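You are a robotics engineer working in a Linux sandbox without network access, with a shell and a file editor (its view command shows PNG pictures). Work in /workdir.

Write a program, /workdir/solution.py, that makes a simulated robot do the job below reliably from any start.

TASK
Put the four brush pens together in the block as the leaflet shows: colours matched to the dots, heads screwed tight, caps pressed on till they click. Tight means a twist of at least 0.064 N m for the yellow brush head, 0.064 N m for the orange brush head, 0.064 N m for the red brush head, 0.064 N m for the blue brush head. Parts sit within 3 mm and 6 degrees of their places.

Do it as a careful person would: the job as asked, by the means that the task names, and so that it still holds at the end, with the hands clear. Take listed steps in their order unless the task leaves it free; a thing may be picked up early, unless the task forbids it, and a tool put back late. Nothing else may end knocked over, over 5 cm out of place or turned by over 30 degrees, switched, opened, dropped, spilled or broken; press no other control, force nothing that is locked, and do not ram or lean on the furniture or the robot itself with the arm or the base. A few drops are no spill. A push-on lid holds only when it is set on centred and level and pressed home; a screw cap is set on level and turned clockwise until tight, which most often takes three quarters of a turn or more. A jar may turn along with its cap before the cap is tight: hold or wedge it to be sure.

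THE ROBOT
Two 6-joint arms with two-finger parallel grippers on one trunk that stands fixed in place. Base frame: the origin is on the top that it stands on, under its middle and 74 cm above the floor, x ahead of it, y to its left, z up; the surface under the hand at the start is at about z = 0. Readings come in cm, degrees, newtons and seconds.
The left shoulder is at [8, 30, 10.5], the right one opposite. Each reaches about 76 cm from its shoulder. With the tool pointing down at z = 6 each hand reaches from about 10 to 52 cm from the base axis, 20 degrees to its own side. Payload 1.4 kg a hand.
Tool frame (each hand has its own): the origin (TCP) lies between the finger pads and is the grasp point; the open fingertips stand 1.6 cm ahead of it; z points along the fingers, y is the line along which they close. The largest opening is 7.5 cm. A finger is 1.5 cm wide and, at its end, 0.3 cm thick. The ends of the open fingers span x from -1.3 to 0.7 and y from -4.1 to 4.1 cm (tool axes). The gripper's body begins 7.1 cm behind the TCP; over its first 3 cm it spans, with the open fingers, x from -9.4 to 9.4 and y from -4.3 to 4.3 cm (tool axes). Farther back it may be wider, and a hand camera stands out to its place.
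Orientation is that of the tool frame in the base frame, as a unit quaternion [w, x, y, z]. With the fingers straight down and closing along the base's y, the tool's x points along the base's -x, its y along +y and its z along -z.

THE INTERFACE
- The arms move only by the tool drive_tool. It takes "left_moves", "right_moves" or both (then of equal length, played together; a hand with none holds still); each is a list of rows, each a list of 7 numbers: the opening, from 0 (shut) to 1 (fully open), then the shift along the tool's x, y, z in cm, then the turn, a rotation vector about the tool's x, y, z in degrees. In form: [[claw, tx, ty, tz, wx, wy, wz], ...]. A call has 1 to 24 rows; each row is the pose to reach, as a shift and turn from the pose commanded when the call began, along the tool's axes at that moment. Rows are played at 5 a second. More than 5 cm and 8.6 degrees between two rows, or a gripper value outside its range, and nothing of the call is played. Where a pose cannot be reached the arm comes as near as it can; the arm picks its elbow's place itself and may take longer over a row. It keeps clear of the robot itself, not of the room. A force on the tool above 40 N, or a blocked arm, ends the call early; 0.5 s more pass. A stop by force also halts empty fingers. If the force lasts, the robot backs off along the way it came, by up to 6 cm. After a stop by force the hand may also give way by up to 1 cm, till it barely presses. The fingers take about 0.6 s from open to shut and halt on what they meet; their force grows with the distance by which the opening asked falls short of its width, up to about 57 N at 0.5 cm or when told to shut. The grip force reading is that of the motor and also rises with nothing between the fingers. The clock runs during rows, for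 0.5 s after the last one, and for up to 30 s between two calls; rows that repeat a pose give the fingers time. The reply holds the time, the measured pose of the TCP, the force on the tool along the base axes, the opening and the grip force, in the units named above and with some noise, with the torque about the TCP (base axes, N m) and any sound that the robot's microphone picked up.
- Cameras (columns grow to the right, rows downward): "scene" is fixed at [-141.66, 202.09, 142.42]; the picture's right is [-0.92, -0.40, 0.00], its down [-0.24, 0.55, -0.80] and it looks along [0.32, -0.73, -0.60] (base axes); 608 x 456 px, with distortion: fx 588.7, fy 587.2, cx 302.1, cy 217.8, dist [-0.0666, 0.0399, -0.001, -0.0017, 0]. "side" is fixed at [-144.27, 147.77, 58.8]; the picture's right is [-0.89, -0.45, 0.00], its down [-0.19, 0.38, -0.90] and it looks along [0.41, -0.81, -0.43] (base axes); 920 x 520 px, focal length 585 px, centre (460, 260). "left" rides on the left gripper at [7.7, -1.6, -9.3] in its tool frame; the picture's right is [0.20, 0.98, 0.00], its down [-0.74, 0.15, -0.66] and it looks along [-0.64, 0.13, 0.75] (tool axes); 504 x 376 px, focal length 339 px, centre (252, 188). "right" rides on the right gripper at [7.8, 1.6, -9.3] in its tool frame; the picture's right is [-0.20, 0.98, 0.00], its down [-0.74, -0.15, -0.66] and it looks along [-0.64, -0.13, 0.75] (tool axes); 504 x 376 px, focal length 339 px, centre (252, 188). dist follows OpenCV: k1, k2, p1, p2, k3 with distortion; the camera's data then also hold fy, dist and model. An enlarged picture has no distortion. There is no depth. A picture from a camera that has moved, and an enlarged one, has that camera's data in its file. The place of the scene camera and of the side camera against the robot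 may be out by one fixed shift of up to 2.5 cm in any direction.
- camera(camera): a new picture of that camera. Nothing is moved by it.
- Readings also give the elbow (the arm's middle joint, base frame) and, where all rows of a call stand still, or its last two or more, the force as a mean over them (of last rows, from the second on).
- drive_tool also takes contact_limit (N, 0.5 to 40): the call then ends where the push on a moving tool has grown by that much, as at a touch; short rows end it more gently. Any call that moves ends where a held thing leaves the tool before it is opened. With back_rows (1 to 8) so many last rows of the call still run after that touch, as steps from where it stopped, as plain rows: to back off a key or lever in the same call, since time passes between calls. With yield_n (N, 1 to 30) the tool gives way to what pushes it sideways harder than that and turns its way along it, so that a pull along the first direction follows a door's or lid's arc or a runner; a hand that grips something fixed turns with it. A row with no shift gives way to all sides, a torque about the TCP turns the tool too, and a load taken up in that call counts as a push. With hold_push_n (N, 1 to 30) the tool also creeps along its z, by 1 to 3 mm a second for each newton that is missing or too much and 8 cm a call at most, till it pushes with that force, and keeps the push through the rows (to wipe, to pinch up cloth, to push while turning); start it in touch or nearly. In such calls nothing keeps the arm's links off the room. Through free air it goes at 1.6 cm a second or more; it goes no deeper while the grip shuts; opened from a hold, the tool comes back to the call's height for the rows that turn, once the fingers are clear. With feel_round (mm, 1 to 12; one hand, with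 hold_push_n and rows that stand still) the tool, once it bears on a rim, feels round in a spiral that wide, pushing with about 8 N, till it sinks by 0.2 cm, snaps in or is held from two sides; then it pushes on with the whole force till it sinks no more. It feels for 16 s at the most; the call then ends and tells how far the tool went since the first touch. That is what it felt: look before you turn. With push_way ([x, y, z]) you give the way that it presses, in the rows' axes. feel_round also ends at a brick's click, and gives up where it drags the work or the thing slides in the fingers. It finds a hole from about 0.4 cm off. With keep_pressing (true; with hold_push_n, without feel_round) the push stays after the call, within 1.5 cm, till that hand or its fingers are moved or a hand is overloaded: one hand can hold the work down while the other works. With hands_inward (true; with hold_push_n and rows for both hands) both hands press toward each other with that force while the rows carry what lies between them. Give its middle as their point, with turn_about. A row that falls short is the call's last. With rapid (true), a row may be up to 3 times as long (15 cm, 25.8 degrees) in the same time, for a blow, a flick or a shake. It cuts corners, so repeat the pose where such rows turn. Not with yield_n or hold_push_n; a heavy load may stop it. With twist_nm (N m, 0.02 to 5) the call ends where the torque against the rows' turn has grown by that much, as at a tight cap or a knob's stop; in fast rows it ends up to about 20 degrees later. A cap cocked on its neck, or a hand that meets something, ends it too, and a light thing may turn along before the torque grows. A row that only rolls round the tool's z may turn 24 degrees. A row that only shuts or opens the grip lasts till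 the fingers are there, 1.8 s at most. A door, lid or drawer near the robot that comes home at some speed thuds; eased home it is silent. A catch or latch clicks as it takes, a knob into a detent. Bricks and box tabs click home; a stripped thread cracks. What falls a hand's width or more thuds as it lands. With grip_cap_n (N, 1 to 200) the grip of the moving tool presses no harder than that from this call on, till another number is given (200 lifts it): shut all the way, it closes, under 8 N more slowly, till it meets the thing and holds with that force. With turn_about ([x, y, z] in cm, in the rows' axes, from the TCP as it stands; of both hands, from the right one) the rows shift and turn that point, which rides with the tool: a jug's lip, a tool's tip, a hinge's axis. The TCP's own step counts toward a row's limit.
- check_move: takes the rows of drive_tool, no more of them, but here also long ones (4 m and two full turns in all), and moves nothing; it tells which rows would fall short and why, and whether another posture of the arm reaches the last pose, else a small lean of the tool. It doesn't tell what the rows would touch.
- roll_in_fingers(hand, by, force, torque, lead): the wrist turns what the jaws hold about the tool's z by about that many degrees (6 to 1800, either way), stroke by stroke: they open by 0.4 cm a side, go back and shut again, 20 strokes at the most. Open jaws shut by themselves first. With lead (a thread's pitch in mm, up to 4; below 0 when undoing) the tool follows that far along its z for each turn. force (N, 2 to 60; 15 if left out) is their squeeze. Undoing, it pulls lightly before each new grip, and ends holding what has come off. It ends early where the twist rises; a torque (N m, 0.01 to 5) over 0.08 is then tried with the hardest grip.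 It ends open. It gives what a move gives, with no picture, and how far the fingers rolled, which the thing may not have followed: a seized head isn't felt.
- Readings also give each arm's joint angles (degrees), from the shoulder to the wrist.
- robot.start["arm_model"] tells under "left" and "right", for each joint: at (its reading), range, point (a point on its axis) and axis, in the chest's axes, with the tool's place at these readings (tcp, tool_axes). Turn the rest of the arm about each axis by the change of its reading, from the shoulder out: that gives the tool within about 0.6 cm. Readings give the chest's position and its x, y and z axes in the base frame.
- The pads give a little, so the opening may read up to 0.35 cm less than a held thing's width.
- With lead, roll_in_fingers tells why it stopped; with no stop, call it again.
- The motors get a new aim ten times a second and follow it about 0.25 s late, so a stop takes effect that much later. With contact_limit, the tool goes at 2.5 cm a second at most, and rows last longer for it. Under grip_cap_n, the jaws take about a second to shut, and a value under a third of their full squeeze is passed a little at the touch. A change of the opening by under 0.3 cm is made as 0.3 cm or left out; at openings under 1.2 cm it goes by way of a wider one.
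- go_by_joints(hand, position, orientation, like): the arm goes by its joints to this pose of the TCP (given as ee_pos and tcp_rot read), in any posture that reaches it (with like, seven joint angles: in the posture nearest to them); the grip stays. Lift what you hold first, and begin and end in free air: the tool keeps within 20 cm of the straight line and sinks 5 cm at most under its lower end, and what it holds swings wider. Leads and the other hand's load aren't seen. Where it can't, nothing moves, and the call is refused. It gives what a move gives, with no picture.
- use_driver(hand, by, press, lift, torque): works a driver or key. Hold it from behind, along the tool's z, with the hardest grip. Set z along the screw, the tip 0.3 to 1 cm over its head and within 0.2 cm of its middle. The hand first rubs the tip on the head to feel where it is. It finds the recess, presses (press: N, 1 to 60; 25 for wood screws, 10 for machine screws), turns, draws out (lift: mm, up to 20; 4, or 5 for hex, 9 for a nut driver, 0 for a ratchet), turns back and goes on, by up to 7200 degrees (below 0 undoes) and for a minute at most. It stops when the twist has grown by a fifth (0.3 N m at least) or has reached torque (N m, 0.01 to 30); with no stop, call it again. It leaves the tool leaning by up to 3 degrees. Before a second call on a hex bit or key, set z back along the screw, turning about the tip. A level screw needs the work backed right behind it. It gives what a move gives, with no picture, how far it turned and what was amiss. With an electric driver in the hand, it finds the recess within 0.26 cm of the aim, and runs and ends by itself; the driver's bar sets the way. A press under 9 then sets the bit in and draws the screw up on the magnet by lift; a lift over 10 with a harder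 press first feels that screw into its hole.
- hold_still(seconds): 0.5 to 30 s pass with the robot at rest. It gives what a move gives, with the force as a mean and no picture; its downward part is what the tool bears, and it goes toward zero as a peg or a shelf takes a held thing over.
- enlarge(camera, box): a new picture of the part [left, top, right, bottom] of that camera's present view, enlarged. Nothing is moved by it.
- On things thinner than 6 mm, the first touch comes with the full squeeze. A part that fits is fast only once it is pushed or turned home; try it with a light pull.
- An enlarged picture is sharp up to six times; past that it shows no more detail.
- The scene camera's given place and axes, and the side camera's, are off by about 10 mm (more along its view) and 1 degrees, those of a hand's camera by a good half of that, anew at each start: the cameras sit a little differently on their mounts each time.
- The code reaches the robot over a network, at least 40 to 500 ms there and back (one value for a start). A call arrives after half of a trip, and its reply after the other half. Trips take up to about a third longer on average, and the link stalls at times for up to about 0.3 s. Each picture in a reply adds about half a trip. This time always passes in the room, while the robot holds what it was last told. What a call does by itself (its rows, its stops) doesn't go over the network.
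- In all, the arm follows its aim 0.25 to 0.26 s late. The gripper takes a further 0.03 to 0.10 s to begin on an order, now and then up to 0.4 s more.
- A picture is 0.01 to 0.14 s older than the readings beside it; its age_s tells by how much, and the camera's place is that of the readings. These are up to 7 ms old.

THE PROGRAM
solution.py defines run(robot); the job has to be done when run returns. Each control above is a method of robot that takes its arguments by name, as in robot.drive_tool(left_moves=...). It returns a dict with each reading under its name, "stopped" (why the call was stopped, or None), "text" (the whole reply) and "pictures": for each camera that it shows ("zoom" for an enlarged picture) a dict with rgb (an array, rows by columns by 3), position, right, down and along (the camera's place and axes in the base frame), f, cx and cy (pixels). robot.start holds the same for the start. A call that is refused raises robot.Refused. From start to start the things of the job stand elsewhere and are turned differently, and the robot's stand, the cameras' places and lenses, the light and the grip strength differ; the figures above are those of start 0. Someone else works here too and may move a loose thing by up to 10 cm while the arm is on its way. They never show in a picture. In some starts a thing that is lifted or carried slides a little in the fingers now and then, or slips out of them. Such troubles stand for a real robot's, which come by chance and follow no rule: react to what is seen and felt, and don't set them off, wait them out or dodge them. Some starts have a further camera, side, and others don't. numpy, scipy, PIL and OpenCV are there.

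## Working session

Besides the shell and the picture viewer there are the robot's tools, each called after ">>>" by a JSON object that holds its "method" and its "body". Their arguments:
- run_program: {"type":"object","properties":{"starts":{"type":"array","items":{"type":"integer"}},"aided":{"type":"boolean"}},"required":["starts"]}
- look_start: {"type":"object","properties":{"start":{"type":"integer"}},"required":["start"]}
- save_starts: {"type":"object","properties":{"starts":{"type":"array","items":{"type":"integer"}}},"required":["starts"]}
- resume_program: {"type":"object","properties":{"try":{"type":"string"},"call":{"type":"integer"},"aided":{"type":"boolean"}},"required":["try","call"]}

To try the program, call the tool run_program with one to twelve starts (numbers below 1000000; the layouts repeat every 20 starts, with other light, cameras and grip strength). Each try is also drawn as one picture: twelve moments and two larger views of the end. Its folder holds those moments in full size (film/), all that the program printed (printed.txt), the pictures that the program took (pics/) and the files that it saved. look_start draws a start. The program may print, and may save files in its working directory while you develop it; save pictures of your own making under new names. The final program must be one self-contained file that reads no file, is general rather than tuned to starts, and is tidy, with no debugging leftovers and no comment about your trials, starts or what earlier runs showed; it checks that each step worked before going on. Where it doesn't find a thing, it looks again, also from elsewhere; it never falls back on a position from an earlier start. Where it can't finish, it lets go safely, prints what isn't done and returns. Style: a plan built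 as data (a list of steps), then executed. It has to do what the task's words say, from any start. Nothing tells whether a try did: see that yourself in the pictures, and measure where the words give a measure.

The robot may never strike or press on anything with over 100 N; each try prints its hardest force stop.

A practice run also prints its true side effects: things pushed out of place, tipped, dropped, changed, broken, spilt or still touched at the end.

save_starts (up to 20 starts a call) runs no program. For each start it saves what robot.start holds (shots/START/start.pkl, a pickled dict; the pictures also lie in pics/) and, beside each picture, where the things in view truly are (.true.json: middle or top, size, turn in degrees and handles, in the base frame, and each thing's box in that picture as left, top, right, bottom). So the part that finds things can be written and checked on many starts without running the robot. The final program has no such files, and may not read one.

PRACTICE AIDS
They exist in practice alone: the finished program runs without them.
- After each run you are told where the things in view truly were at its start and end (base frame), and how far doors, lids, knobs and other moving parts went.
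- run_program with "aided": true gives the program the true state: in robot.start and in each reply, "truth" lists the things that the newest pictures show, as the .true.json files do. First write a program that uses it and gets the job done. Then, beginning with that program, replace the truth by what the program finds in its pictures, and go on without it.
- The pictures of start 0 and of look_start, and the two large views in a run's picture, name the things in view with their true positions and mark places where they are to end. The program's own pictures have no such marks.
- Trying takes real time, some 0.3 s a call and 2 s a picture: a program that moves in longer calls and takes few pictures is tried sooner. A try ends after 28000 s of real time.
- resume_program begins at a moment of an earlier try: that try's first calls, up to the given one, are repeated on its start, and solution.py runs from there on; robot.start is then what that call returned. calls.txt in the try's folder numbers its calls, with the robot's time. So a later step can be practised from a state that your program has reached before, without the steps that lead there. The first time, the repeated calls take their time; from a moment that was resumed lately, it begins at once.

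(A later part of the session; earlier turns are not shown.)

```bash
cd /workdir && cat src/e_*.py src/f_*.py
```

```text
# ---------------------------------------------------------------------- arms

MOST_PUSH = 30.0


class Trouble(Exception):
    """A step did not go as planned."""


class Slip(Trouble):
    """A part has left the fingers."""


def gravity_torque(hand, q):
    """What the arm's own weight does to each joint, in N m."""
    shoulder, elbow, wrist, knuckle, tool = links(hand, q[..., None, :] + 1e-4 * np.eye(7, 6))
    palm = tool @ np.array([-4.0, 0, -11, 1])
    energy = 0.0981 * (0.75 * shoulder + 1.25 * elbow + 0.95 * wrist + 0.4 * knuckle + 0.9 * palm[..., :3])[..., 2]
    return (energy[..., 6:] - energy[..., :6]) / 1e-4


class Calibration:
    """How an arm's true pose differs from its readings, learnt from its pictures of the bench.

    The values are: the root's pose (6), the camera's seat (6), and for the joints their zeros (6),
    their sag under weight (5), the wrist's play (3) and the swing's backlash (1).
    """

    USUAL = np.r_[np.zeros(18), 0.03, 0.005, 0.27, 0.22, 0.02, 0.12, 0.12, 0.12, -0.09] * DEG
    SPREAD = np.r_[1.2, 1.2, 0.4, np.array([0.8, 1.2, 1.5]) * DEG, [0.5] * 3,
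                   np.r_[[0.4] * 3, [1.6] * 6, 0.02, 0.02, 0.12, 0.15, 0.1, [0.06] * 3, 0.04] * DEG]
    NOISE = np.diag(np.r_[[0.04] * 3, [0.07 * DEG] * 3] ** 2)

    def __init__(self, hand, mount):
        self.hand, self.mount = hand, mount
        self.state, self.covariance = np.zeros(len(self.USUAL)), np.eye(len(self.USUAL))
        self.views, self.fingers = [], None

    def unpack(self, state=None):
        values = self.USUAL + self.SPREAD * (self.state if state is None else state)
        root = pose(arm_root(self.hand))
        return root @ nudge(values[:6]) @ inv(root), self.mount @ nudge(values[6:12]), values[12:]

    def joint_terms(self, q, sense):
        """What each of the joints' values adds to each joint: (..., 6, 15)."""
        torque = gravity_torque(self.hand, q)[..., None] * np.eye(6)
        backlash = np.eye(6, 1) * np.asarray(sense)[..., None, None] + 0 * torque[..., :1]
        return np.concatenate([np.eye(6) + 0 * torque, torque[..., 1:], np.tanh(torque[..., 3:] / 0.03), backlash], -1)

    def tool(self, q, sense=0.0):
        root, _, joints = self.unpack()
        return root @ forward(self.hand, q + self.joint_terms(q, sense) @ joints)

    def rough_room(self, tools):
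        return solve(self.hand, inv(self.unpack()[0]) @ tools)[1]

    def joints(self, tools, sense=0.0):
        """The readings at which the tool truly has these poses, and their room to the limits."""
        root, _, joints = self.unpack()
        true, room = solve(self.hand, inv(root) @ tools)
        q = true - self.joint_terms(true - joints[:6], sense) @ joints
        return q, np.minimum(room, np.minimum(q - LOW, HIGH - q).min(-1))

    def balls(self, q, local):
        root, _, joints = self.unpack()
        centres, radii = arm_balls(self.hand, q + self.joint_terms(q, 0.0) @ joints, local)
        return apply(root, centres), radii

    def misses(self, q, sense, cameras, pivots):
        """How far the modelled cameras are from the given ones, and how that changes with the state."""
        terms, out = self.joint_terms(q, sense), []
        for step in np.eye(len(self.state) + 1, len(self.state), -1) * 1e-3:
            root, mount, joints = self.unpack(self.state + step)
            off = pose(-pivots) @ root @ forward(self.hand, q + terms @ joints) @ mount @ inv(cameras) @ pose(pivots)
            if self.fingers is not None:
                off = np.concatenate([off, [mount @ inv(self.fingers)]])
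            out.append(np.hstack([off[:, :3, 3], rotvec(off[:, :3, :3])]))
        return out[0], np.stack([(row - out[0]) / 1e-3 for row in out[1:]], -1)

    def doubt(self, q, sense, camera, pivot):
        """The ways in which a modelled camera pose may still be wrong, as a fit's spread."""
        slope = self.misses(q[None], np.array([sense]), camera[None], pivot[None])[1][0]
        return np.linalg.cholesky(2 * slope @ self.covariance @ slope.T + 8 * self.NOISE)

    def add(self, q, sense, camera, pivot, information):
        weight = 1.5 * information @ np.linalg.inv(np.eye(6) + 1.5 * self.NOISE @ information)
        self.views = [view for view in self.views if np.abs(view[0] - q).max() > 4 * DEG]
        self.views.append((q, sense, camera, pivot, weight))
        self.update()

    def update(self):
        *views, weights = (np.array(column) for column in zip(*self.views))
        if self.fingers is not None:
            weights = np.concatenate([weights, [np.diag(np.r_[[0.03] * 3, [0.5 * DEG] * 3] ** -2)]])
        for _ in range(3 if len(weights) < 12 else 1):
            miss, slope = self.misses(*views)
            surprise = np.einsum("ni,nij,nj->n", miss, weights, miss)
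            for trust in range(3):
                weighted = (weights / (1 + trust * surprise / 80)[:, None, None]) @ slope
                self.covariance = np.linalg.inv(np.einsum("nik,nil->kl", weighted, slope) + np.eye(len(self.state)))
                step = -self.covariance @ (np.einsum("nik,ni->k", weighted, miss) + self.state)
                surprise = np.einsum("ni,nij,nj->n", miss + slope @ step, weights, miss + slope @ step)
            self.state = self.state + step


class Arm:
    """One arm: its commands, its readings and what it holds. Poses are true ones unless called read."""

    FRICTION = np.array([0.08, 0.13, 0.12, 0.53, 0.47, 0.55]) * DEG
    GIVE = np.array([0.13, 0.13, 0.13, 4.5, 4.5, 4.5]) * DEG / 100  # for each N cm

    def __init__(self, robot, hand):
        self.robot, self.hand = robot, hand
        self.take(robot.start)
        picture = robot.start["pictures"].get(hand) or robot.camera(camera=hand)["pictures"][hand]
        self.model = Calibration(hand, inv(self.read) @ camera_pose(picture))
        self.command, self.aim, self.in_step = self.read, self.q, True
        self.lead, self.trim, self.sent_trim = np.zeros((3, 6))
        self.opening, self.load, self.grip = MAX_OPEN, None, None
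        self.tints, self.clicks = [], 0

    def take(self, reply):
        self.read = reading_pose(reply, self.hand)
        self.q = solve(self.hand, self.read)[0]
        self.width = reply[self.hand + "_grip_width"]
        self.force = np.array(reply.get(self.hand + "_mean force") or reply[self.hand + "_wrist_force"], float)
        self.torque = np.array(reply[self.hand + "_wrist_torque"], float)

    @property
    def sense(self):
        return self.lead[0] / self.FRICTION[0]

    @property
    def tool(self):
        return self.model.tool(self.q, self.sense)

    def balls(self, q=None, width=None):
        load = None if self.load is None else self.load.balls(self.grip)
        local = hand_balls(self.hand, self.width if width is None else width, load)
        return self.model.balls(self.q[None] if q is None else q, local)

    def bodies(self, tool=None):
        tool = self.tool if tool is None else tool
        return [(FINGERS[s], tool @ pose(s * self.width / 2 * EY)) for s in FINGERS] + [(PALM, tool)]

    def play(self, commands, **options):
        """Sends poses, as they are to be read, as rows. Returns the last reply."""
        for first in range(0, len(commands), 24):
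            chunk = commands[first:first + 24]
            steps = [as_six(inv(self.command) @ command) / np.repeat([1, DEG], 3) for command in chunk]
            rows = [[float(self.opening / MAX_OPEN), *map(float, step)] for step in steps]
            reply = self.robot.drive_tool(**{self.hand + "_moves": rows}, **options)
            self.command = chunk[-1]
            self.take(reply)
            self.clicks += "click" in reply["text"].lower()
            if reply["stopped"]:
                self.lose_step()
                break
        if self.load is not None:
            self.load.frame = self.tool @ self.grip
            if self.width < self.load.radius:
                part, self.load = self.load, None
                part.held = False
                raise Slip(f"the {part.name} slipped out of the {self.hand} hand")
        return reply

    def lose_step(self):
        """After a call that moved by itself, the commanded pose is known only roughly."""
        self.command, self.aim, self.in_step = self.read, self.q, False
        self.lead, self.trim, self.sent_trim = np.zeros((3, 6))

    def get_in_step(self):
        """Commands the present pose outright, in free air."""
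        try:
            reply = self.robot.go_by_joints(hand=self.hand, position=[float(x) for x in self.read[:3, 3]],
                                            orientation=quaternion(self.read[:3, :3]),
                                            like=reading_from_joints(self.hand, self.q))
        except self.robot.Refused:
            return
        self.lose_step()
        self.take(reply)
        self.in_step = True

    def follow(self, corners, speed=18.0, turn=34.0, rest=1, care=1.0, **options):
        """Moves through corners in joint space, leading each joint by its friction.

        speed (cm/s) and turn (degrees/s) are divided by care, which may differ from corner to corner.
        """
        legs = [np.linspace(a, b, 10 + int(np.abs(b - a).max() / (0.2 * DEG)))
                for a, b in zip([self.aim, *corners], corners)]
        path = np.vstack(legs)
        leads, self.sent_trim = np.linspace(self.sent_trim, self.trim, len(path)), self.trim
        for lead, step in zip(leads, np.diff(path, axis=0, prepend=path[:1])):
            self.lead = np.clip(self.lead + step * self.FRICTION / (0.1 * DEG), -self.FRICTION, self.FRICTION)
            lead += self.lead
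        poses = np.concatenate([[self.command], forward(self.hand, path + leads)])
        steps = inv(poses[:-1]) @ poses[1:]
        seconds = np.maximum(np.linalg.norm(steps[:, :3, 3], axis=1) / speed,
                             np.linalg.norm(rotvec(steps[:, :3, :3]), axis=1) / (turn * DEG))
        seconds = np.cumsum(seconds * np.repeat(np.broadcast_to(care, len(legs)), [len(leg) for leg in legs]))
        count = int(5 * seconds[-1]) + 1
        pace = np.r_[0.4, np.ones(count - 1), 0.5, 0.2] if count > 2 else np.ones(count)
        rows = np.searchsorted(seconds, np.cumsum(pace)[:-1] / pace.sum() * seconds[-1]) + 1
        self.aim = path[-1]
        return self.play(list(poses[rows]) + [poses[-1]] * (1 + rest), **options)

    def glide(self, tool, **options):
        """Moves the tool along a straight line."""
        start = self.model.tool(self.aim, self.sense)
        way = as_six(inv(start) @ tool)
        count = int(np.linalg.norm(way[:3]) + np.linalg.norm(way[3:]) / (3 * DEG)) + 1
        return self.trace(np.array([start @ nudge(way * (i + 1) / count) for i in range(count)]), **options)

    def trace(self, tools, **options):
        """Moves the tool through poses that lie close together."""
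        swing = self.model.joints(tools)[0][:, 0] - self.model.joints(self.model.tool(self.aim, self.sense))[0][0]
        q, room = self.model.joints(tools, np.clip(self.sense + swing / (0.1 * DEG), -1, 1))
        if room.min() < -1 * DEG:
            raise Trouble(f"the {self.hand} arm does not reach that far")
        return self.follow(list(q), **options)

    def offset(self, tool, point):
        """Where a point of the tool (in its frame) is from where it would be at a pose."""
        return apply(self.tool, point) - apply(tool, point)

    def steer(self, tool, point):
        """Trims the next moves of the three big joints by how far a point of the tool is off its place at a pose."""
        miss = self.offset(tool, point)
        note("steer", miss)
        change = np.linalg.solve(levers(self.hand, self.aim, point)[:3].T, -0.7 * miss.clip(-0.3, 0.3))
        self.trim = self.trim + np.r_[change.clip(-DEG, DEG), 0, 0, 0]

    def push(self, tool, point, end, enough):
        """Drives a point of the tool straight down, to a height over its place at a pose or till enough() says so.

        The soft joints are led by as much as the force bends them, which keeps the tool on its line.
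        """
        free, force, moved, height = self.trim, np.clip(self.force[2], 0, 8), 0.1, self.offset(tool, point)[2]
        for _ in range(70):
            lever = levers(self.hand, self.aim, point)[:, 2]
            if height < end + 0.05 or self.force[2] > MOST_PUSH or force > 1.6 * MOST_PUSH or enough(height, moved):
                break
            goal = max(height - np.clip(2 * moved, 0.1, 0.3 + 0.3 * (height > end + 1.5)), end)
            here, there = self.model.joints(np.array([shifted(tool, h * EZ) for h in (height, goal)]), self.sense)[0]
            self.sent_trim, self.aim = self.sent_trim + self.aim - here, here
            self.trim = free - self.GIVE * lever * max(force, 0)
            if self.follow([there], speed=3.0, turn=12.0)["stopped"]:
                raise Trouble(f"the {self.hand} arm was stopped while it pushed")
            miss = self.offset(tool, point)
            moved, height = height - miss[2], miss[2]
            force += np.clip((height - goal) / (self.GIVE @ lever ** 2) + 1.5 * (moved < 0.08), -4, 4)
            note("push", miss, moved, force, self.force, self.width)
            if np.linalg.norm(miss[:2]) > 0.9:
                break
        self.trim = free
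        self.glide(shifted(tool, (height + 0.01 * force) * EZ), speed=4.0)
        return self.offset(tool, point)[2]

    def set_opening(self, opening, squeeze=200.0):
        self.opening = opening
        return self.play([self.command] * 3, grip_cap_n=float(squeeze))


# ------------------------------------------------------------ finding things

PAINTED_AT = {"barrel": 4.3, "cartridge": 3.4, "head": 3.3, "cap": 1.85}


def blobs(shot, colour):
    """The pixels of each patch of a colour, largest first."""
    mask = cv2.morphologyEx((shot.maps[..., COLOURS.index(colour)] > 0.5).astype(np.uint8), cv2.MORPH_OPEN,
                            np.ones((3, 3), np.uint8))
    _, labels, stats, _ = cv2.connectedComponentsWithStats(mask)
    order = [i for i in np.argsort(-stats[:, cv2.CC_STAT_AREA]) if i and stats[i, cv2.CC_STAT_AREA] >= 25]
    return [np.argwhere(labels == i)[:, ::-1].astype(float) for i in order[:24]]


def block_guesses(shot):
    """Poses of the block that would make pairs of colour patches its dots, likeliest first."""
    spots = []
    for blob in (blob for colour in COLOURS for blob in blobs(shot, colour)):
        points = shot.on_level(blob, BLOCK_TOP)
        if 0.25 < points[:, :2].std(0).min() and points[:, :2].std(0).max() < 0.6:
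            spots.append(points.mean(0))
    dots, guesses = np.column_stack([DOTS, np.full(len(DOTS), BLOCK_TOP)]), []
    for (a, b), (i, j) in itertools.product(itertools.permutations(spots, 2), ((0, 3), (0, 2), (1, 3))):
        if a[1] - b[1] > abs(a[0] - b[0]) and abs(np.linalg.norm(a - b) / (dots[i, 1] - dots[j, 1]) - 1) < 0.17:
            axes = about(2, np.arctan2(b[0] - a[0], a[1] - b[1]))
            frame = pose((a + b) / 2 - axes @ (dots[i] + dots[j]) / 2, axes)
            misses = np.linalg.norm(apply(frame, dots)[:, None] - spots, axis=2).min(1)
            if (misses < 1.8).sum() >= 3:
                guesses.append((np.minimum(misses, 3).sum(), frame))
    return [frame for _, frame in sorted(guesses, key=lambda guess: guess[0])[:4]]


def find_block(shot):
    """The block's pose, level on the table, from a picture whose own pose may be rough; or None."""
    spread = np.r_[[0.8] * 3, [3.5 * DEG] * 3]
    fits = [Fit([shot], BLOCK, guess, spread, apply(shot.camera, 12 * EZ)) for guess in block_guesses(shot)]
    fits = [fit for fit in fits if fit.match > 0.6 and fit.count > 120]
    if not fits:
        return None
    frame = max(fits, key=lambda fit: fit.count).frame
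    return pose(apply(frame, BLOCK_TOP * EZ) * (1, 1, 0), about(2, np.arctan2(-frame[0, 1], frame[1, 1])))


def in_sight(shot, points, bodies, margin=8):
    return shot.shows(shot.project(points), margin) & (
        first_hit(shot.camera[:3, 3], points, bodies + shot.covers)[0] > 0.99)


def read_dots(shot, bench):
    dots = apply(bench.block, np.column_stack([DOTS, np.full(len(DOTS), BLOCK_TOP)]))
    suits = shot.suits(shot.project(dots), np.arange(len(COLOURS))[:, None])
    bench.dot_votes += suits * in_sight(shot, dots, bench.bodies())


def part_guesses(shot, bench, part, blob):
    """Poses in which a part could show this patch of its colour, each with how far it may be off."""
    centre, painted, eye = blob.mean(0), PAINTED_AT[part.kind], shot.camera[:3, 3]
    for slot in SLOTS.get(part.kind, ()):
        frame = bench.frame @ pose(slot)
        axis = apply(frame, np.linspace(2, part.length, 12)[:, None] * EZ)
        if np.linalg.norm(np.cross(axis - eye, unit(shot.rays(centre))), axis=1).min() < 1.2:
            return [(frame, part.spread(frame, (0.1, 0.1, 0.02), 0.6))]
    if np.isfinite(first_hit(eye, shot.on_level(centre[None], 0.0), bench.unseen_slots())[0][0]):
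        return []
    level = bench.level(shot.on_level(centre, MAT_TOP + part.radius))
    lying = [pose(shot.on_level(centre, level + part.radius), lying_axes(heading)) @ pose(-painted * EZ)
             for heading in np.arange(0, 360, 15) * DEG]
    standing = pose(shot.on_level(centre, bench.level(shot.on_level(centre, MAT_TOP + painted)) + painted) - painted * EZ)

    def promise(frame):
        line = Outline(shot, part.pieces, frame)
        return shot.bounds(line.pixels + line.normals / 2, 2.5 * line.normals, line.material).sum() / (len(line) + 10)

    best = max(lying, key=promise)
    return [(best, part.spread(best, (0.3, 0.3, 0.05), (10, 5, 2))),
            (standing, part.spread(standing, (0.3, 0.3, 0.05), (1, 1, 25)))]


def recognise(shot, bench):
    """Gives a pose to each missing part that the picture shows."""
    eye = shot.camera[:3, 3]
    for colour, blob in [(c, blob) for c in {p.colour: 0 for p in bench.missing()} for blob in blobs(shot, c)]:
        spot, ends = shot.on_level(blob.mean(0)[None], 2.0), shot.on_level(blob[::1 + len(blob) // 60], 0.0)
        if np.linalg.norm(spot - eye) > 48 or bench.leaflet.blocks(eye, shot.on_level(blob.mean(0)[None], 2.0))[0]:
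            continue
        bodies = bench.bodies()
        dots = shot.project(apply(bench.block, np.column_stack([DOTS, np.full(len(DOTS), BLOCK_TOP)])))
        if ((first_hit(eye, ends, bodies)[1] == COLOURS.index(colour)).mean() > 0.4
                or np.linalg.norm(dots - blob.mean(0), axis=1).min() < 8):
            continue
        found = []
        for part in (part for part in bench.missing() if part.colour == colour):
            for guess, spread in part_guesses(shot, bench, part, blob):
                fit = Fit([shot], part.pieces, guess, spread, apply(guess, PAINTED_AT[part.kind] * EZ), bodies, 3.0)
                covered = (first_hit(eye, ends, [(part.pieces, fit.frame)])[1] == COLOURS.index(colour)).mean()
                if fit.seen > 0.4 and fit.count > 20:
                    found.append((fit.match * covered, part, fit))
        score, part, fit = max(found, key=lambda entry: entry[0], default=(0, None, None))
        if score > 0.55:
            part.frame = fit.frame
```

```bash
cd /workdir && cat src/g_*.py src/h_*.py
```

```text
# ---------------------------------------------------- moving about and looking

def tool_pose(position, yaw, tilt):
    return pose(position, about(2, yaw) @ about(1, -tilt) @ DOWN)


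class Cell:
    """The robot and its bench."""

    def __init__(self, robot):
        self.robot, self.bench, self.rng = robot, Bench(), np.random.default_rng(0)
        self.arms = {hand: Arm(robot, hand) for hand in HANDS}
        self.first_shots = {hand: [] for hand in HANDS}

    def other(self, arm):
        return self.arms[OTHER[arm.hand]]

    def nearest_first(self, point):
        return sorted(self.arms.values(), key=lambda arm: np.linalg.norm(point - arm_root(arm.hand)))

    def clearance(self, arm, q, width=None, alone=False):
        centres, radii = arm.balls(q, width)
        gap = gaps(centres, radii, self.bench.ground() + self.bench.obstacles()).min(1)
        if alone:
            return gap
        others, other_radii = self.other(arm).balls()
        return np.minimum(gap, ball_gaps(centres, radii, others[0], other_radii) - 1.0)

    def route(self, arm, goal):
        ends = np.array([arm.aim, goal])
        at_ends, full = self.clearance(arm, ends) - 0.15, 2.0 if len(arm.model.views) > 3 else 3.0

        def free(q):
            away = np.abs(q[:, None] - ends).max(2) / DEG
            return self.clearance(arm, q) > np.minimum(full, (at_ends + 0.04 * away).min(1))

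        return find_path(*ends, free, self.rng)

    def travel(self, arm, goal):
        """Takes the arm through free air to the goal's joints; the other arm gives way."""
        self.make_room(arm, goal[None])
        if not arm.in_step:
            arm.get_in_step()
        path = self.route(arm, goal)
        if path is None:
            self.retire(self.other(arm))
            path = self.route(arm, goal) or self.route(arm, goal)
        self.take_path(arm, path)

    def take_path(self, arm, path):
        if path is None:
            raise Trouble(f"no free way for the {arm.hand} arm")
        arm.trim, corners = np.zeros(6), np.vstack([joint_line(a, b)[1:] for a, b in zip(path, path[1:])])
        gap = ndimage.minimum_filter1d(self.clearance(arm, corners), 5)
        stopped = arm.follow(corners, care=3.0 / gap.clip(0.8, 3.0))["stopped"]
        if stopped:
            raise Trouble(f"the {arm.hand} arm was stopped on its way: {stopped}")
        lag = as_six(inv(forward(arm.hand, arm.aim)) @ arm.read)
        if np.linalg.norm(lag[:3]) > 0.6 or np.linalg.norm(lag[3:]) > 2 * DEG:
            arm.get_in_step()
            arm.follow(path[-1:])

    def make_room(self, arm, q):
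        others, other_radii = self.other(arm).balls()
        if ball_gaps(*arm.balls(q), others[0], other_radii).min() < 2.5:
            self.retire(self.other(arm))

    def retire(self, arm):
        """Takes the arm back to its own side, high over the bench."""
        s = SIDE[arm.hand]
        if not arm.in_step:
            arm.get_in_step()
        self.take_path(arm, self.route(arm, solve(arm.hand, tool_pose((25, 38 * s, 21), 20 * s * DEG, 25 * DEG))[0]))

    def way_out(self, arm, tool, width):
        """The nearest pose in free air that a straight line from a pose among things leads to."""
        back = -tool[:3, 2] if tool[2, 2] < 0.05 else EZ
        lengths = np.arange(0, 10.1, 0.5)
        tools = pose(tool[:3, 3] + unit([EZ, EZ + back, back])[:, None] * lengths[:, None], tool[:3, :3])
        q, room = arm.model.joints(tools)
        gap = self.clearance(arm, q.reshape(-1, 6), width, alone=True).reshape(room.shape)
        fine = (room > min(room[0, 0] - 1e-6, 1.5 * DEG)) & (gap > min(gap[0, 0], 0.35) - 0.15)
        worth = np.where(np.logical_and.accumulate(fine, 1), np.minimum(gap, 1.5) - 0.02 * lengths, -np.inf)
        return tools[np.unravel_index(worth.argmax(), worth.shape)]

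    def back_out(self, arm):
        arm.glide(self.way_out(arm, arm.model.tool(arm.aim, arm.sense), arm.width), speed=6.0, rest=0)

    def approach(self, arm, tool, opening):
        """Brings the open hand to the start of a straight line onto a pose."""
        q = arm.model.joints(np.array([self.way_out(arm, tool, opening), tool]))[0]
        self.make_room(arm, q)
        arm.opening = arm.width = opening
        self.travel(arm, q[0])

    def arrive(self, arm, tool):
        """Takes the hand through free air and then along a straight line to a pose."""
        q = arm.model.joints(np.array([self.way_out(arm, tool, arm.width), tool]))[0]
        self.make_room(arm, q)
        self.travel(arm, q[0])
        arm.glide(tool, speed=4.0)

    def viewpoint(self, arm, point, distance, elevation, cost=None, must_see=None, skip=(), avoid=None):
        """Joints that show a point to the arm's camera from within ranges of distance and elevation, or None."""
        n, rng, other = 6000, self.rng, self.other(arm)
        up = np.arcsin(rng.uniform(*np.sin(np.array(elevation) * DEG), n))
        axes = about(2, rng.uniform(-np.pi, np.pi, n)) @ about(1, np.pi / 2 + up) @ about(2, rng.uniform(-np.pi, np.pi, n))
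        sights = axes[:, :, 2]
        eyes = point - sights * rng.uniform(*distance, (n, 1))
        cameras = pose(eyes, axes @ about(0, -rng.uniform(6, 14, n) * DEG))
        tools = cameras @ inv(arm.model.unpack()[1])
        some = np.flatnonzero(arm.model.rough_room(tools) > 3 * DEG)
        if not len(some):
            return None
        q, room = arm.model.joints(tools[some])
        costs = np.abs(q - arm.q).max(1) + (0 if cost is None else cost(q, sights[some])) + 99 * (room < 3 * DEG)
        order = np.argsort(costs)[:min(400, (costs < 90).sum())]
        q, eyes = q[order], eyes[some][order]
        fine = self.clearance(arm, q, MAX_OPEN, alone=True) > (2.0 if len(arm.model.views) > 3 else 3.5)
        others, other_radii = other.balls(avoid)
        for target in [point] if must_see is None else must_see:
            for solid in self.bench.obstacles(skip):
                if solid.distance(target) > 0.05:
                    fine &= ~solid.blocks(target, eyes)
        apart = fine.copy()
        if fine.any():
            for centres in others:
                apart[fine] &= ball_gaps(*arm.balls(q[fine], MAX_OPEN), centres, other_radii) > 3.5
            for target in [point] if must_see is None else must_see:
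                apart &= ~balls_block(target, eyes, others[0, :len(hand_balls(other.hand, 0))], 0.3 + other_radii[:len(hand_balls(other.hand, 0))])
                apart &= ~balls_block(target, eyes, others[0, -9:], other_radii[-9:])
        fine = apart if apart.any() or avoid is not None else fine
        return q[fine.argmax()] if fine.any() else None

    def look_at(self, arms, point, distance, elevation, **wishes):
        """A picture of a point by the first of the arms that can take it, or None."""
        for arm in arms:
            q = self.viewpoint(arm, point, distance, elevation, **wishes) if arm.load is None else None
            if q is not None:
                arm.opening = arm.width = MAX_OPEN if self.clearance(arm, arm.q[None], MAX_OPEN)[0] > 0.5 else arm.opening
                self.travel(arm, q)
                if arm.opening < MAX_OPEN:
                    arm.set_opening(MAX_OPEN)
                return self.look(arm)
        return None

    def snap(self, arm):
        picture = self.robot.camera(camera=arm.hand)["pictures"][arm.hand]
        arm.q = solve(arm.hand, camera_pose(picture) @ inv(arm.model.mount))[0]
        tint = mat_colour(picture["rgb"]) if len(arm.tints) < 10 else None
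        if tint is not None:
            arm.tints.append(MAT_TINT / tint / (MAT_TINT / tint).mean())
        shot = Shot(picture, np.median(arm.tints or [np.ones(3)], 0), arm.tool @ arm.model.unpack()[1])
        shot.covers = arm.bodies() + self.other(arm).bodies()
        return shot

    def look(self, arm, shot=None):
        """Takes a picture, measures its pose on the bench and learns from that."""
        shot, bench, tool = shot or self.snap(arm), self.bench, arm.tool
        if bench.frame is None:
            return shot
        pivot = tool[:3, 3]
        parts = [(part.pieces, part.frame) for part in bench.parts.values() if part.frame is not None]
        fit = Fit([shot], FURNITURE + BLOCK, bench.frame, arm.model.doubt(arm.q, arm.sense, shot.camera, pivot),
                  pivot, parts)
        if fit.count > 60 and fit.match > 0.45:
            correction = bench.frame @ inv(fit.frame)
            shot.camera = correction @ shot.camera
            shot.covers = arm.bodies(correction @ tool) + self.other(arm).bodies()
            arm.model.add(arm.q, arm.sense, shot.camera, pivot, fit.information)
            read_dots(shot, bench)
        return shot

    def find_bench(self):
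        for x, y, distance in ((33, 3, 38), (33, -6, 34), (33, 12, 34), (28, 0, 30), (38, 0, 30), (33, 3, 42)):
            for arm in self.nearest_first(np.array([x, y, 0])):
                shot = self.look_at([arm], np.array([x, y, 4.0]), (distance - 4, distance + 4), (45, 75),
                                    cost=lambda q, sight: -3 * sight[:, 0], avoid=self.other(arm).q[None])
                self.bench.frame = self.bench.block = None if shot is None else find_block(shot)
                if self.bench.frame is not None:
                    return self.look(arm, shot)
                self.retire(arm)
        raise Trouble("the block is nowhere to be seen")

    def survey(self, arm):
        """Looks over the arm's half of the bench from varied postures, which also calibrates the arm."""
        def novelty(q, sight):
            known = np.array([view[0] for view in arm.model.views] + [arm.q])
            return -1.5 * np.minimum(np.linalg.norm(q[:, None] - known, axis=2).min(1), 1.2)

        shots = []
        for x, y, near, low in ((0, 3, 24, 45), (2, 20, 28, 45), (-3, 33, 28, 55), (9, 30, 24, 60), (8, 26, 22, 30),
                                (-5, 14, 24, 55), (0, 2, 18, 55), (0, -3, 18, 25), (0, 0, 18, 25)):
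            point = apply(self.bench.frame, (x, y * SIDE[arm.hand], 3))
            shot = self.look_at([arm], point, (near, near + 8), (low, low + 30), cost=novelty, must_see=[],
                                avoid=self.other(arm).q[None])
            if shot is not None and len(arm.model.views) > 1:
                recognise(shot, self.bench)
                shots = shots[-4:] + [shot]
        if len(arm.model.views) < 5:
            raise Trouble(f"the {arm.hand} camera does not make out the bench")
        self.find_fingers(arm, shots)
        self.retire(arm)

    def find_fingers(self, arm, shots):
        """Measures how the camera sits on the hand from the fingers in its pictures."""
        mount = arm.model.unpack()[1]
        for shot in shots:
            shot.camera, shot.covers = mount, []
        pieces = [piece.moved(frame) for pieces, frame in arm.bodies(np.eye(4)) for piece in pieces]
        fit = Fit(shots, pieces, np.eye(4), np.r_[[0.3] * 3, [0.05 * DEG] * 2, 0.5 * DEG], spacing=3.0)
        if fit.match > 0.5:
            arm.model.fingers = inv(fit.frame) @ mount
            arm.model.update()

    def search(self, wanted, near=None):
        """Looks over the table, nearest places first, till the wanted parts are found."""
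        bench = self.bench
        spots = apply(bench.frame, [(x, y, 2.0) for x in np.arange(-22, 25, 2.0) for y in np.arange(-56, 57, 2.0)])
        spots = spots[gaps(spots, 0.0, bench.obstacles()) > 0.7]
        order = np.maximum(-bench.inside_mat(spots), 0) if near is None else np.linalg.norm(spots - near, axis=1)
        times_seen = np.zeros(len(spots))
        for _ in range(30):
            if all(part.frame is not None for part in wanted):
                return
            spot = spots[(order + 14 * times_seen).argmin()]
            close = np.linalg.norm(spots - spot, axis=1)
            point = np.average(spots[close < 10], 0, 0.2 ** times_seen[close < 10])
            shot = self.look_at(self.nearest_first(spot), point, (22, 36), (40, 90), must_see=[spot],
                                cost=lambda q, sight: 4 * sight[:, 2] + self.rng.uniform(0, 1, len(q)))
            times_seen[close < 3] += 1
            if shot is not None:
                recognise(shot, bench)
                times_seen += in_sight(shot, spots, bench.bodies(), 30) & (
                    np.linalg.norm(spots - shot.camera[:3, 3], axis=1) < 42)
        lost = [part.name for part in wanted if part.frame is None]
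        if lost:
            raise Trouble("not found: " + ", ".join(lost))


# ------------------------------------------------------------ planning grasps

PAD = np.array([0.0, 0.0, 0.7])
FINGER_CORNERS = np.array([(0.65, 0.0, 1.55), (-0.6, 0.0, 1.5)])
GRIPS = {  # height on the part, how far the fingertips pass its axis, and what the choice costs
    "barrel": ((7.0, 1.2, 0.0), (6.5, 0.6, 0.15)),
    "cartridge": ((8.35, 1.2, 0.0), (7.9, 0.36, 0.3)),
    "head": ((1.5, 0.8, 0.0), (2.1, 0.7, 0.2), (1.0, 0.7, 0.25)),
    "cap": ((2.1, 0.72, 0.0), (2.7, 0.65, 0.15), (1.3, 0.65, 0.2))}
SIDE_ROOM = ((0.8, 0.0), (0.3, 0.25))  # between an open finger and the part, and its cost
LIFT = {"barrel": 3.6, "cartridge": 4.0, "head": 2.0, "cap": 2.0}
DESCENT = {"barrel": 4.2, "cartridge": 8.6, "head": 3.4, "cap": 4.2}


def grasps(kind):
    """Tool poses in a part's frame, tilted from its axis in the plane of the fingers, and their costs."""
    poses, costs = [], []
    for tilt, (height, bite, cost) in itertools.product(np.arange(-120, 121, 15) * DEG, GRIPS[kind]):
        axes, across = about(1, -tilt) @ DOWN, np.sign(tilt) * EX
        over = max(0, ((FINGER_CORNERS - PAD) @ axes.T @ across).max() - bite)
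        poses.append(pose(height * EZ - axes @ PAD - over * across, axes))
        costs.append(cost + 0.1 * abs(tilt - 45 * DEG))
    return np.array(poses), np.array(costs)


GRASPS = {kind: grasps(kind) for kind in KINDS}


def spins(kind, step=15):
    return pose(axes=about(2, np.arange(0, 360, 90 if kind == "barrel" else step) * DEG))


def ease(cell, arm, tools, opening, rise, solids):
    """How well the arm can stand at each pose and rise from it: 1 at best, below 0 not at all."""
    flat = tools.reshape(-1, 4, 4)
    out = np.full(len(flat), -1.0)
    some = np.flatnonzero((flat[:, 2, 2] < 0.1) & (arm.model.rough_room(flat) > -4 * DEG))
    if len(some):
        q, room = arm.model.joints(np.array([flat[some], shifted(flat[some], rise * EZ)]))
        room = room.min(0)
        some, q, room = some[room > 0], q[0, room > 0], room[room > 0]
    if len(some):
        centres, radii = arm.model.balls(q, hand_balls(arm.hand, opening))
        below, beside = gaps(centres, radii, cell.bench.ground()), gaps(centres, radii, solids, 2.5)
        scores = np.clip([(room - 1.5 * DEG) / (9 * DEG), (beside[:, :N_FINGER].min(1) - 0.05) / 0.6,
                          (below[:, :N_FINGER].min(1) - 0.12) / 0.08,
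                          (np.minimum(below, beside)[:, N_FINGER:].min(1) - 0.3) / 1.7], -1, 1)
        out[some] = np.where(scores.min(0) > 0, 0.8 * scores.min(0) + 0.2 * scores.mean(0), scores.min(0))
        out[some] *= 1 - 0.05 * np.abs(q[:, 4]) - 0.02 * np.abs(q[:, 5])
    return out.reshape(tools.shape[:-2])


class Station:
    """A pose at which a part may rest, and for each hand and grasp the best way to have the hand there."""

    def __init__(self, cell, part, frame, rise, final=False):
        self.frame, self.rise, self.final = frame, rise, final
        poses, _ = GRASPS[part.kind]
        tools = frame @ spins(part.kind)[:, None] @ poses
        slant = np.abs(tools[..., 2, 1])
        solids = cell.bench.obstacles([part])
        scores = np.full((len(HANDS), len(SIDE_ROOM)) + slant.shape, -1.0)
        for h, hand in enumerate(HANDS):
            todo = slant < 0.55
            for r, (side_room, cost) in enumerate(SIDE_ROOM):
                score = ease(cell, cell.arms[hand], tools[todo], 2 * (part.radius + side_room), rise, solids)
                scores[h, r][todo] = score * (1 - cost) * (1 - slant[todo])
                todo = todo & (scores[h, r].max(0) < 0.7) & (not final)
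        scores = scores.reshape(len(HANDS), -1, len(poses))
        self.scores = scores.max(1)
        self.room_index, self.spin_index = np.divmod(scores.argmax(1), len(tools))
        self.tools = tools

    def tool(self, h, g):
        return self.tools[self.spin_index[h, g], g]

    def side_room(self, h, g):
        return SIDE_ROOM[self.room_index[h, g]][0]


class Transfer:
    """The best hand and grasp to take a part from one station to another."""

    def __init__(self, part, source, target):
        least = np.minimum(source.scores, target.scores)
        worth = np.where(least > 0, (0.8 * least + 0.1 * (source.scores + target.scores)) * (1 - GRASPS[part.kind][1]), -1)
        h, g = np.unravel_index(worth.argmax(), worth.shape)
        self.worth, self.hand, self.source, self.target = worth[h, g], HANDS[h], source, target
        self.pick, self.place = source.tool(h, g), target.tool(h, g)
        self.pick_opening, self.place_opening = (2 * (part.radius + s.side_room(h, g)) for s in (source, target))


def waysides(cell, part):
    """Poses at which a part can be put down to be taken anew."""
    bench = cell.bench
    spots = apply(bench.frame, [(x, y, MAT_TOP + part.radius) for x in (-11, -9, 9) for y in np.arange(-30, 31, 3.0)])
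    room = gaps(spots, 0.0, bench.obstacles([part]), 9.0)
    chosen = []
    for i in np.argsort(np.linalg.norm(spots - (25, 0, 0), axis=1) - 4 * np.minimum(room, 6)):
        if room[i] > part.length / 2 + 0.8 and len(chosen) < 3 and all(np.linalg.norm(spots[i] - c) > 8 for c in chosen):
            chosen.append(spots[i])
    for spot in chosen:
        yield [pose(spot, lying_axes(heading)) @ pose(-part.length / 2 * EZ) for heading in np.arange(0, 360, 30) * DEG]


def plan_transfer(cell, part, goal):
    """The first of the fewest comfortable transfers that bring a part to its goal."""
    source = Station(cell, part, part.frame, LIFT[part.kind] if abs(part.frame[2, 2]) > 0.8 else 2.0)
    target = Station(cell, part, goal, DESCENT[part.kind], final=True)
    routes, stations = [[Transfer(part, source, target)]], []

    def value(route):
        return min(transfer.worth for transfer in route) * 0.55 ** (len(route) - 1)

    for frames in waysides(cell, part):
        if max(map(value, routes)) > 0.3:
            break
        stations += [Station(cell, part, frame, 2.0) for frame in frames]
        first = [t for t in (Transfer(part, source, station) for station in stations) if t.worth > 0]
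        last = [t for t in (Transfer(part, station, target) for station in stations) if t.worth > 0]
        routes[1:] = [[a, b] if a.target is b.source else [a, Transfer(part, a.target, b.source), b]
                      for a in first for b in last]
    best = max(routes, key=lambda route: value(route) + 0.01 * np.mean([t.worth for t in route]))
    if value(best) <= 0:
        raise Trouble(f"no hand can take the {part.name} where it is")
    best[0].route = best
    return best[0]
```

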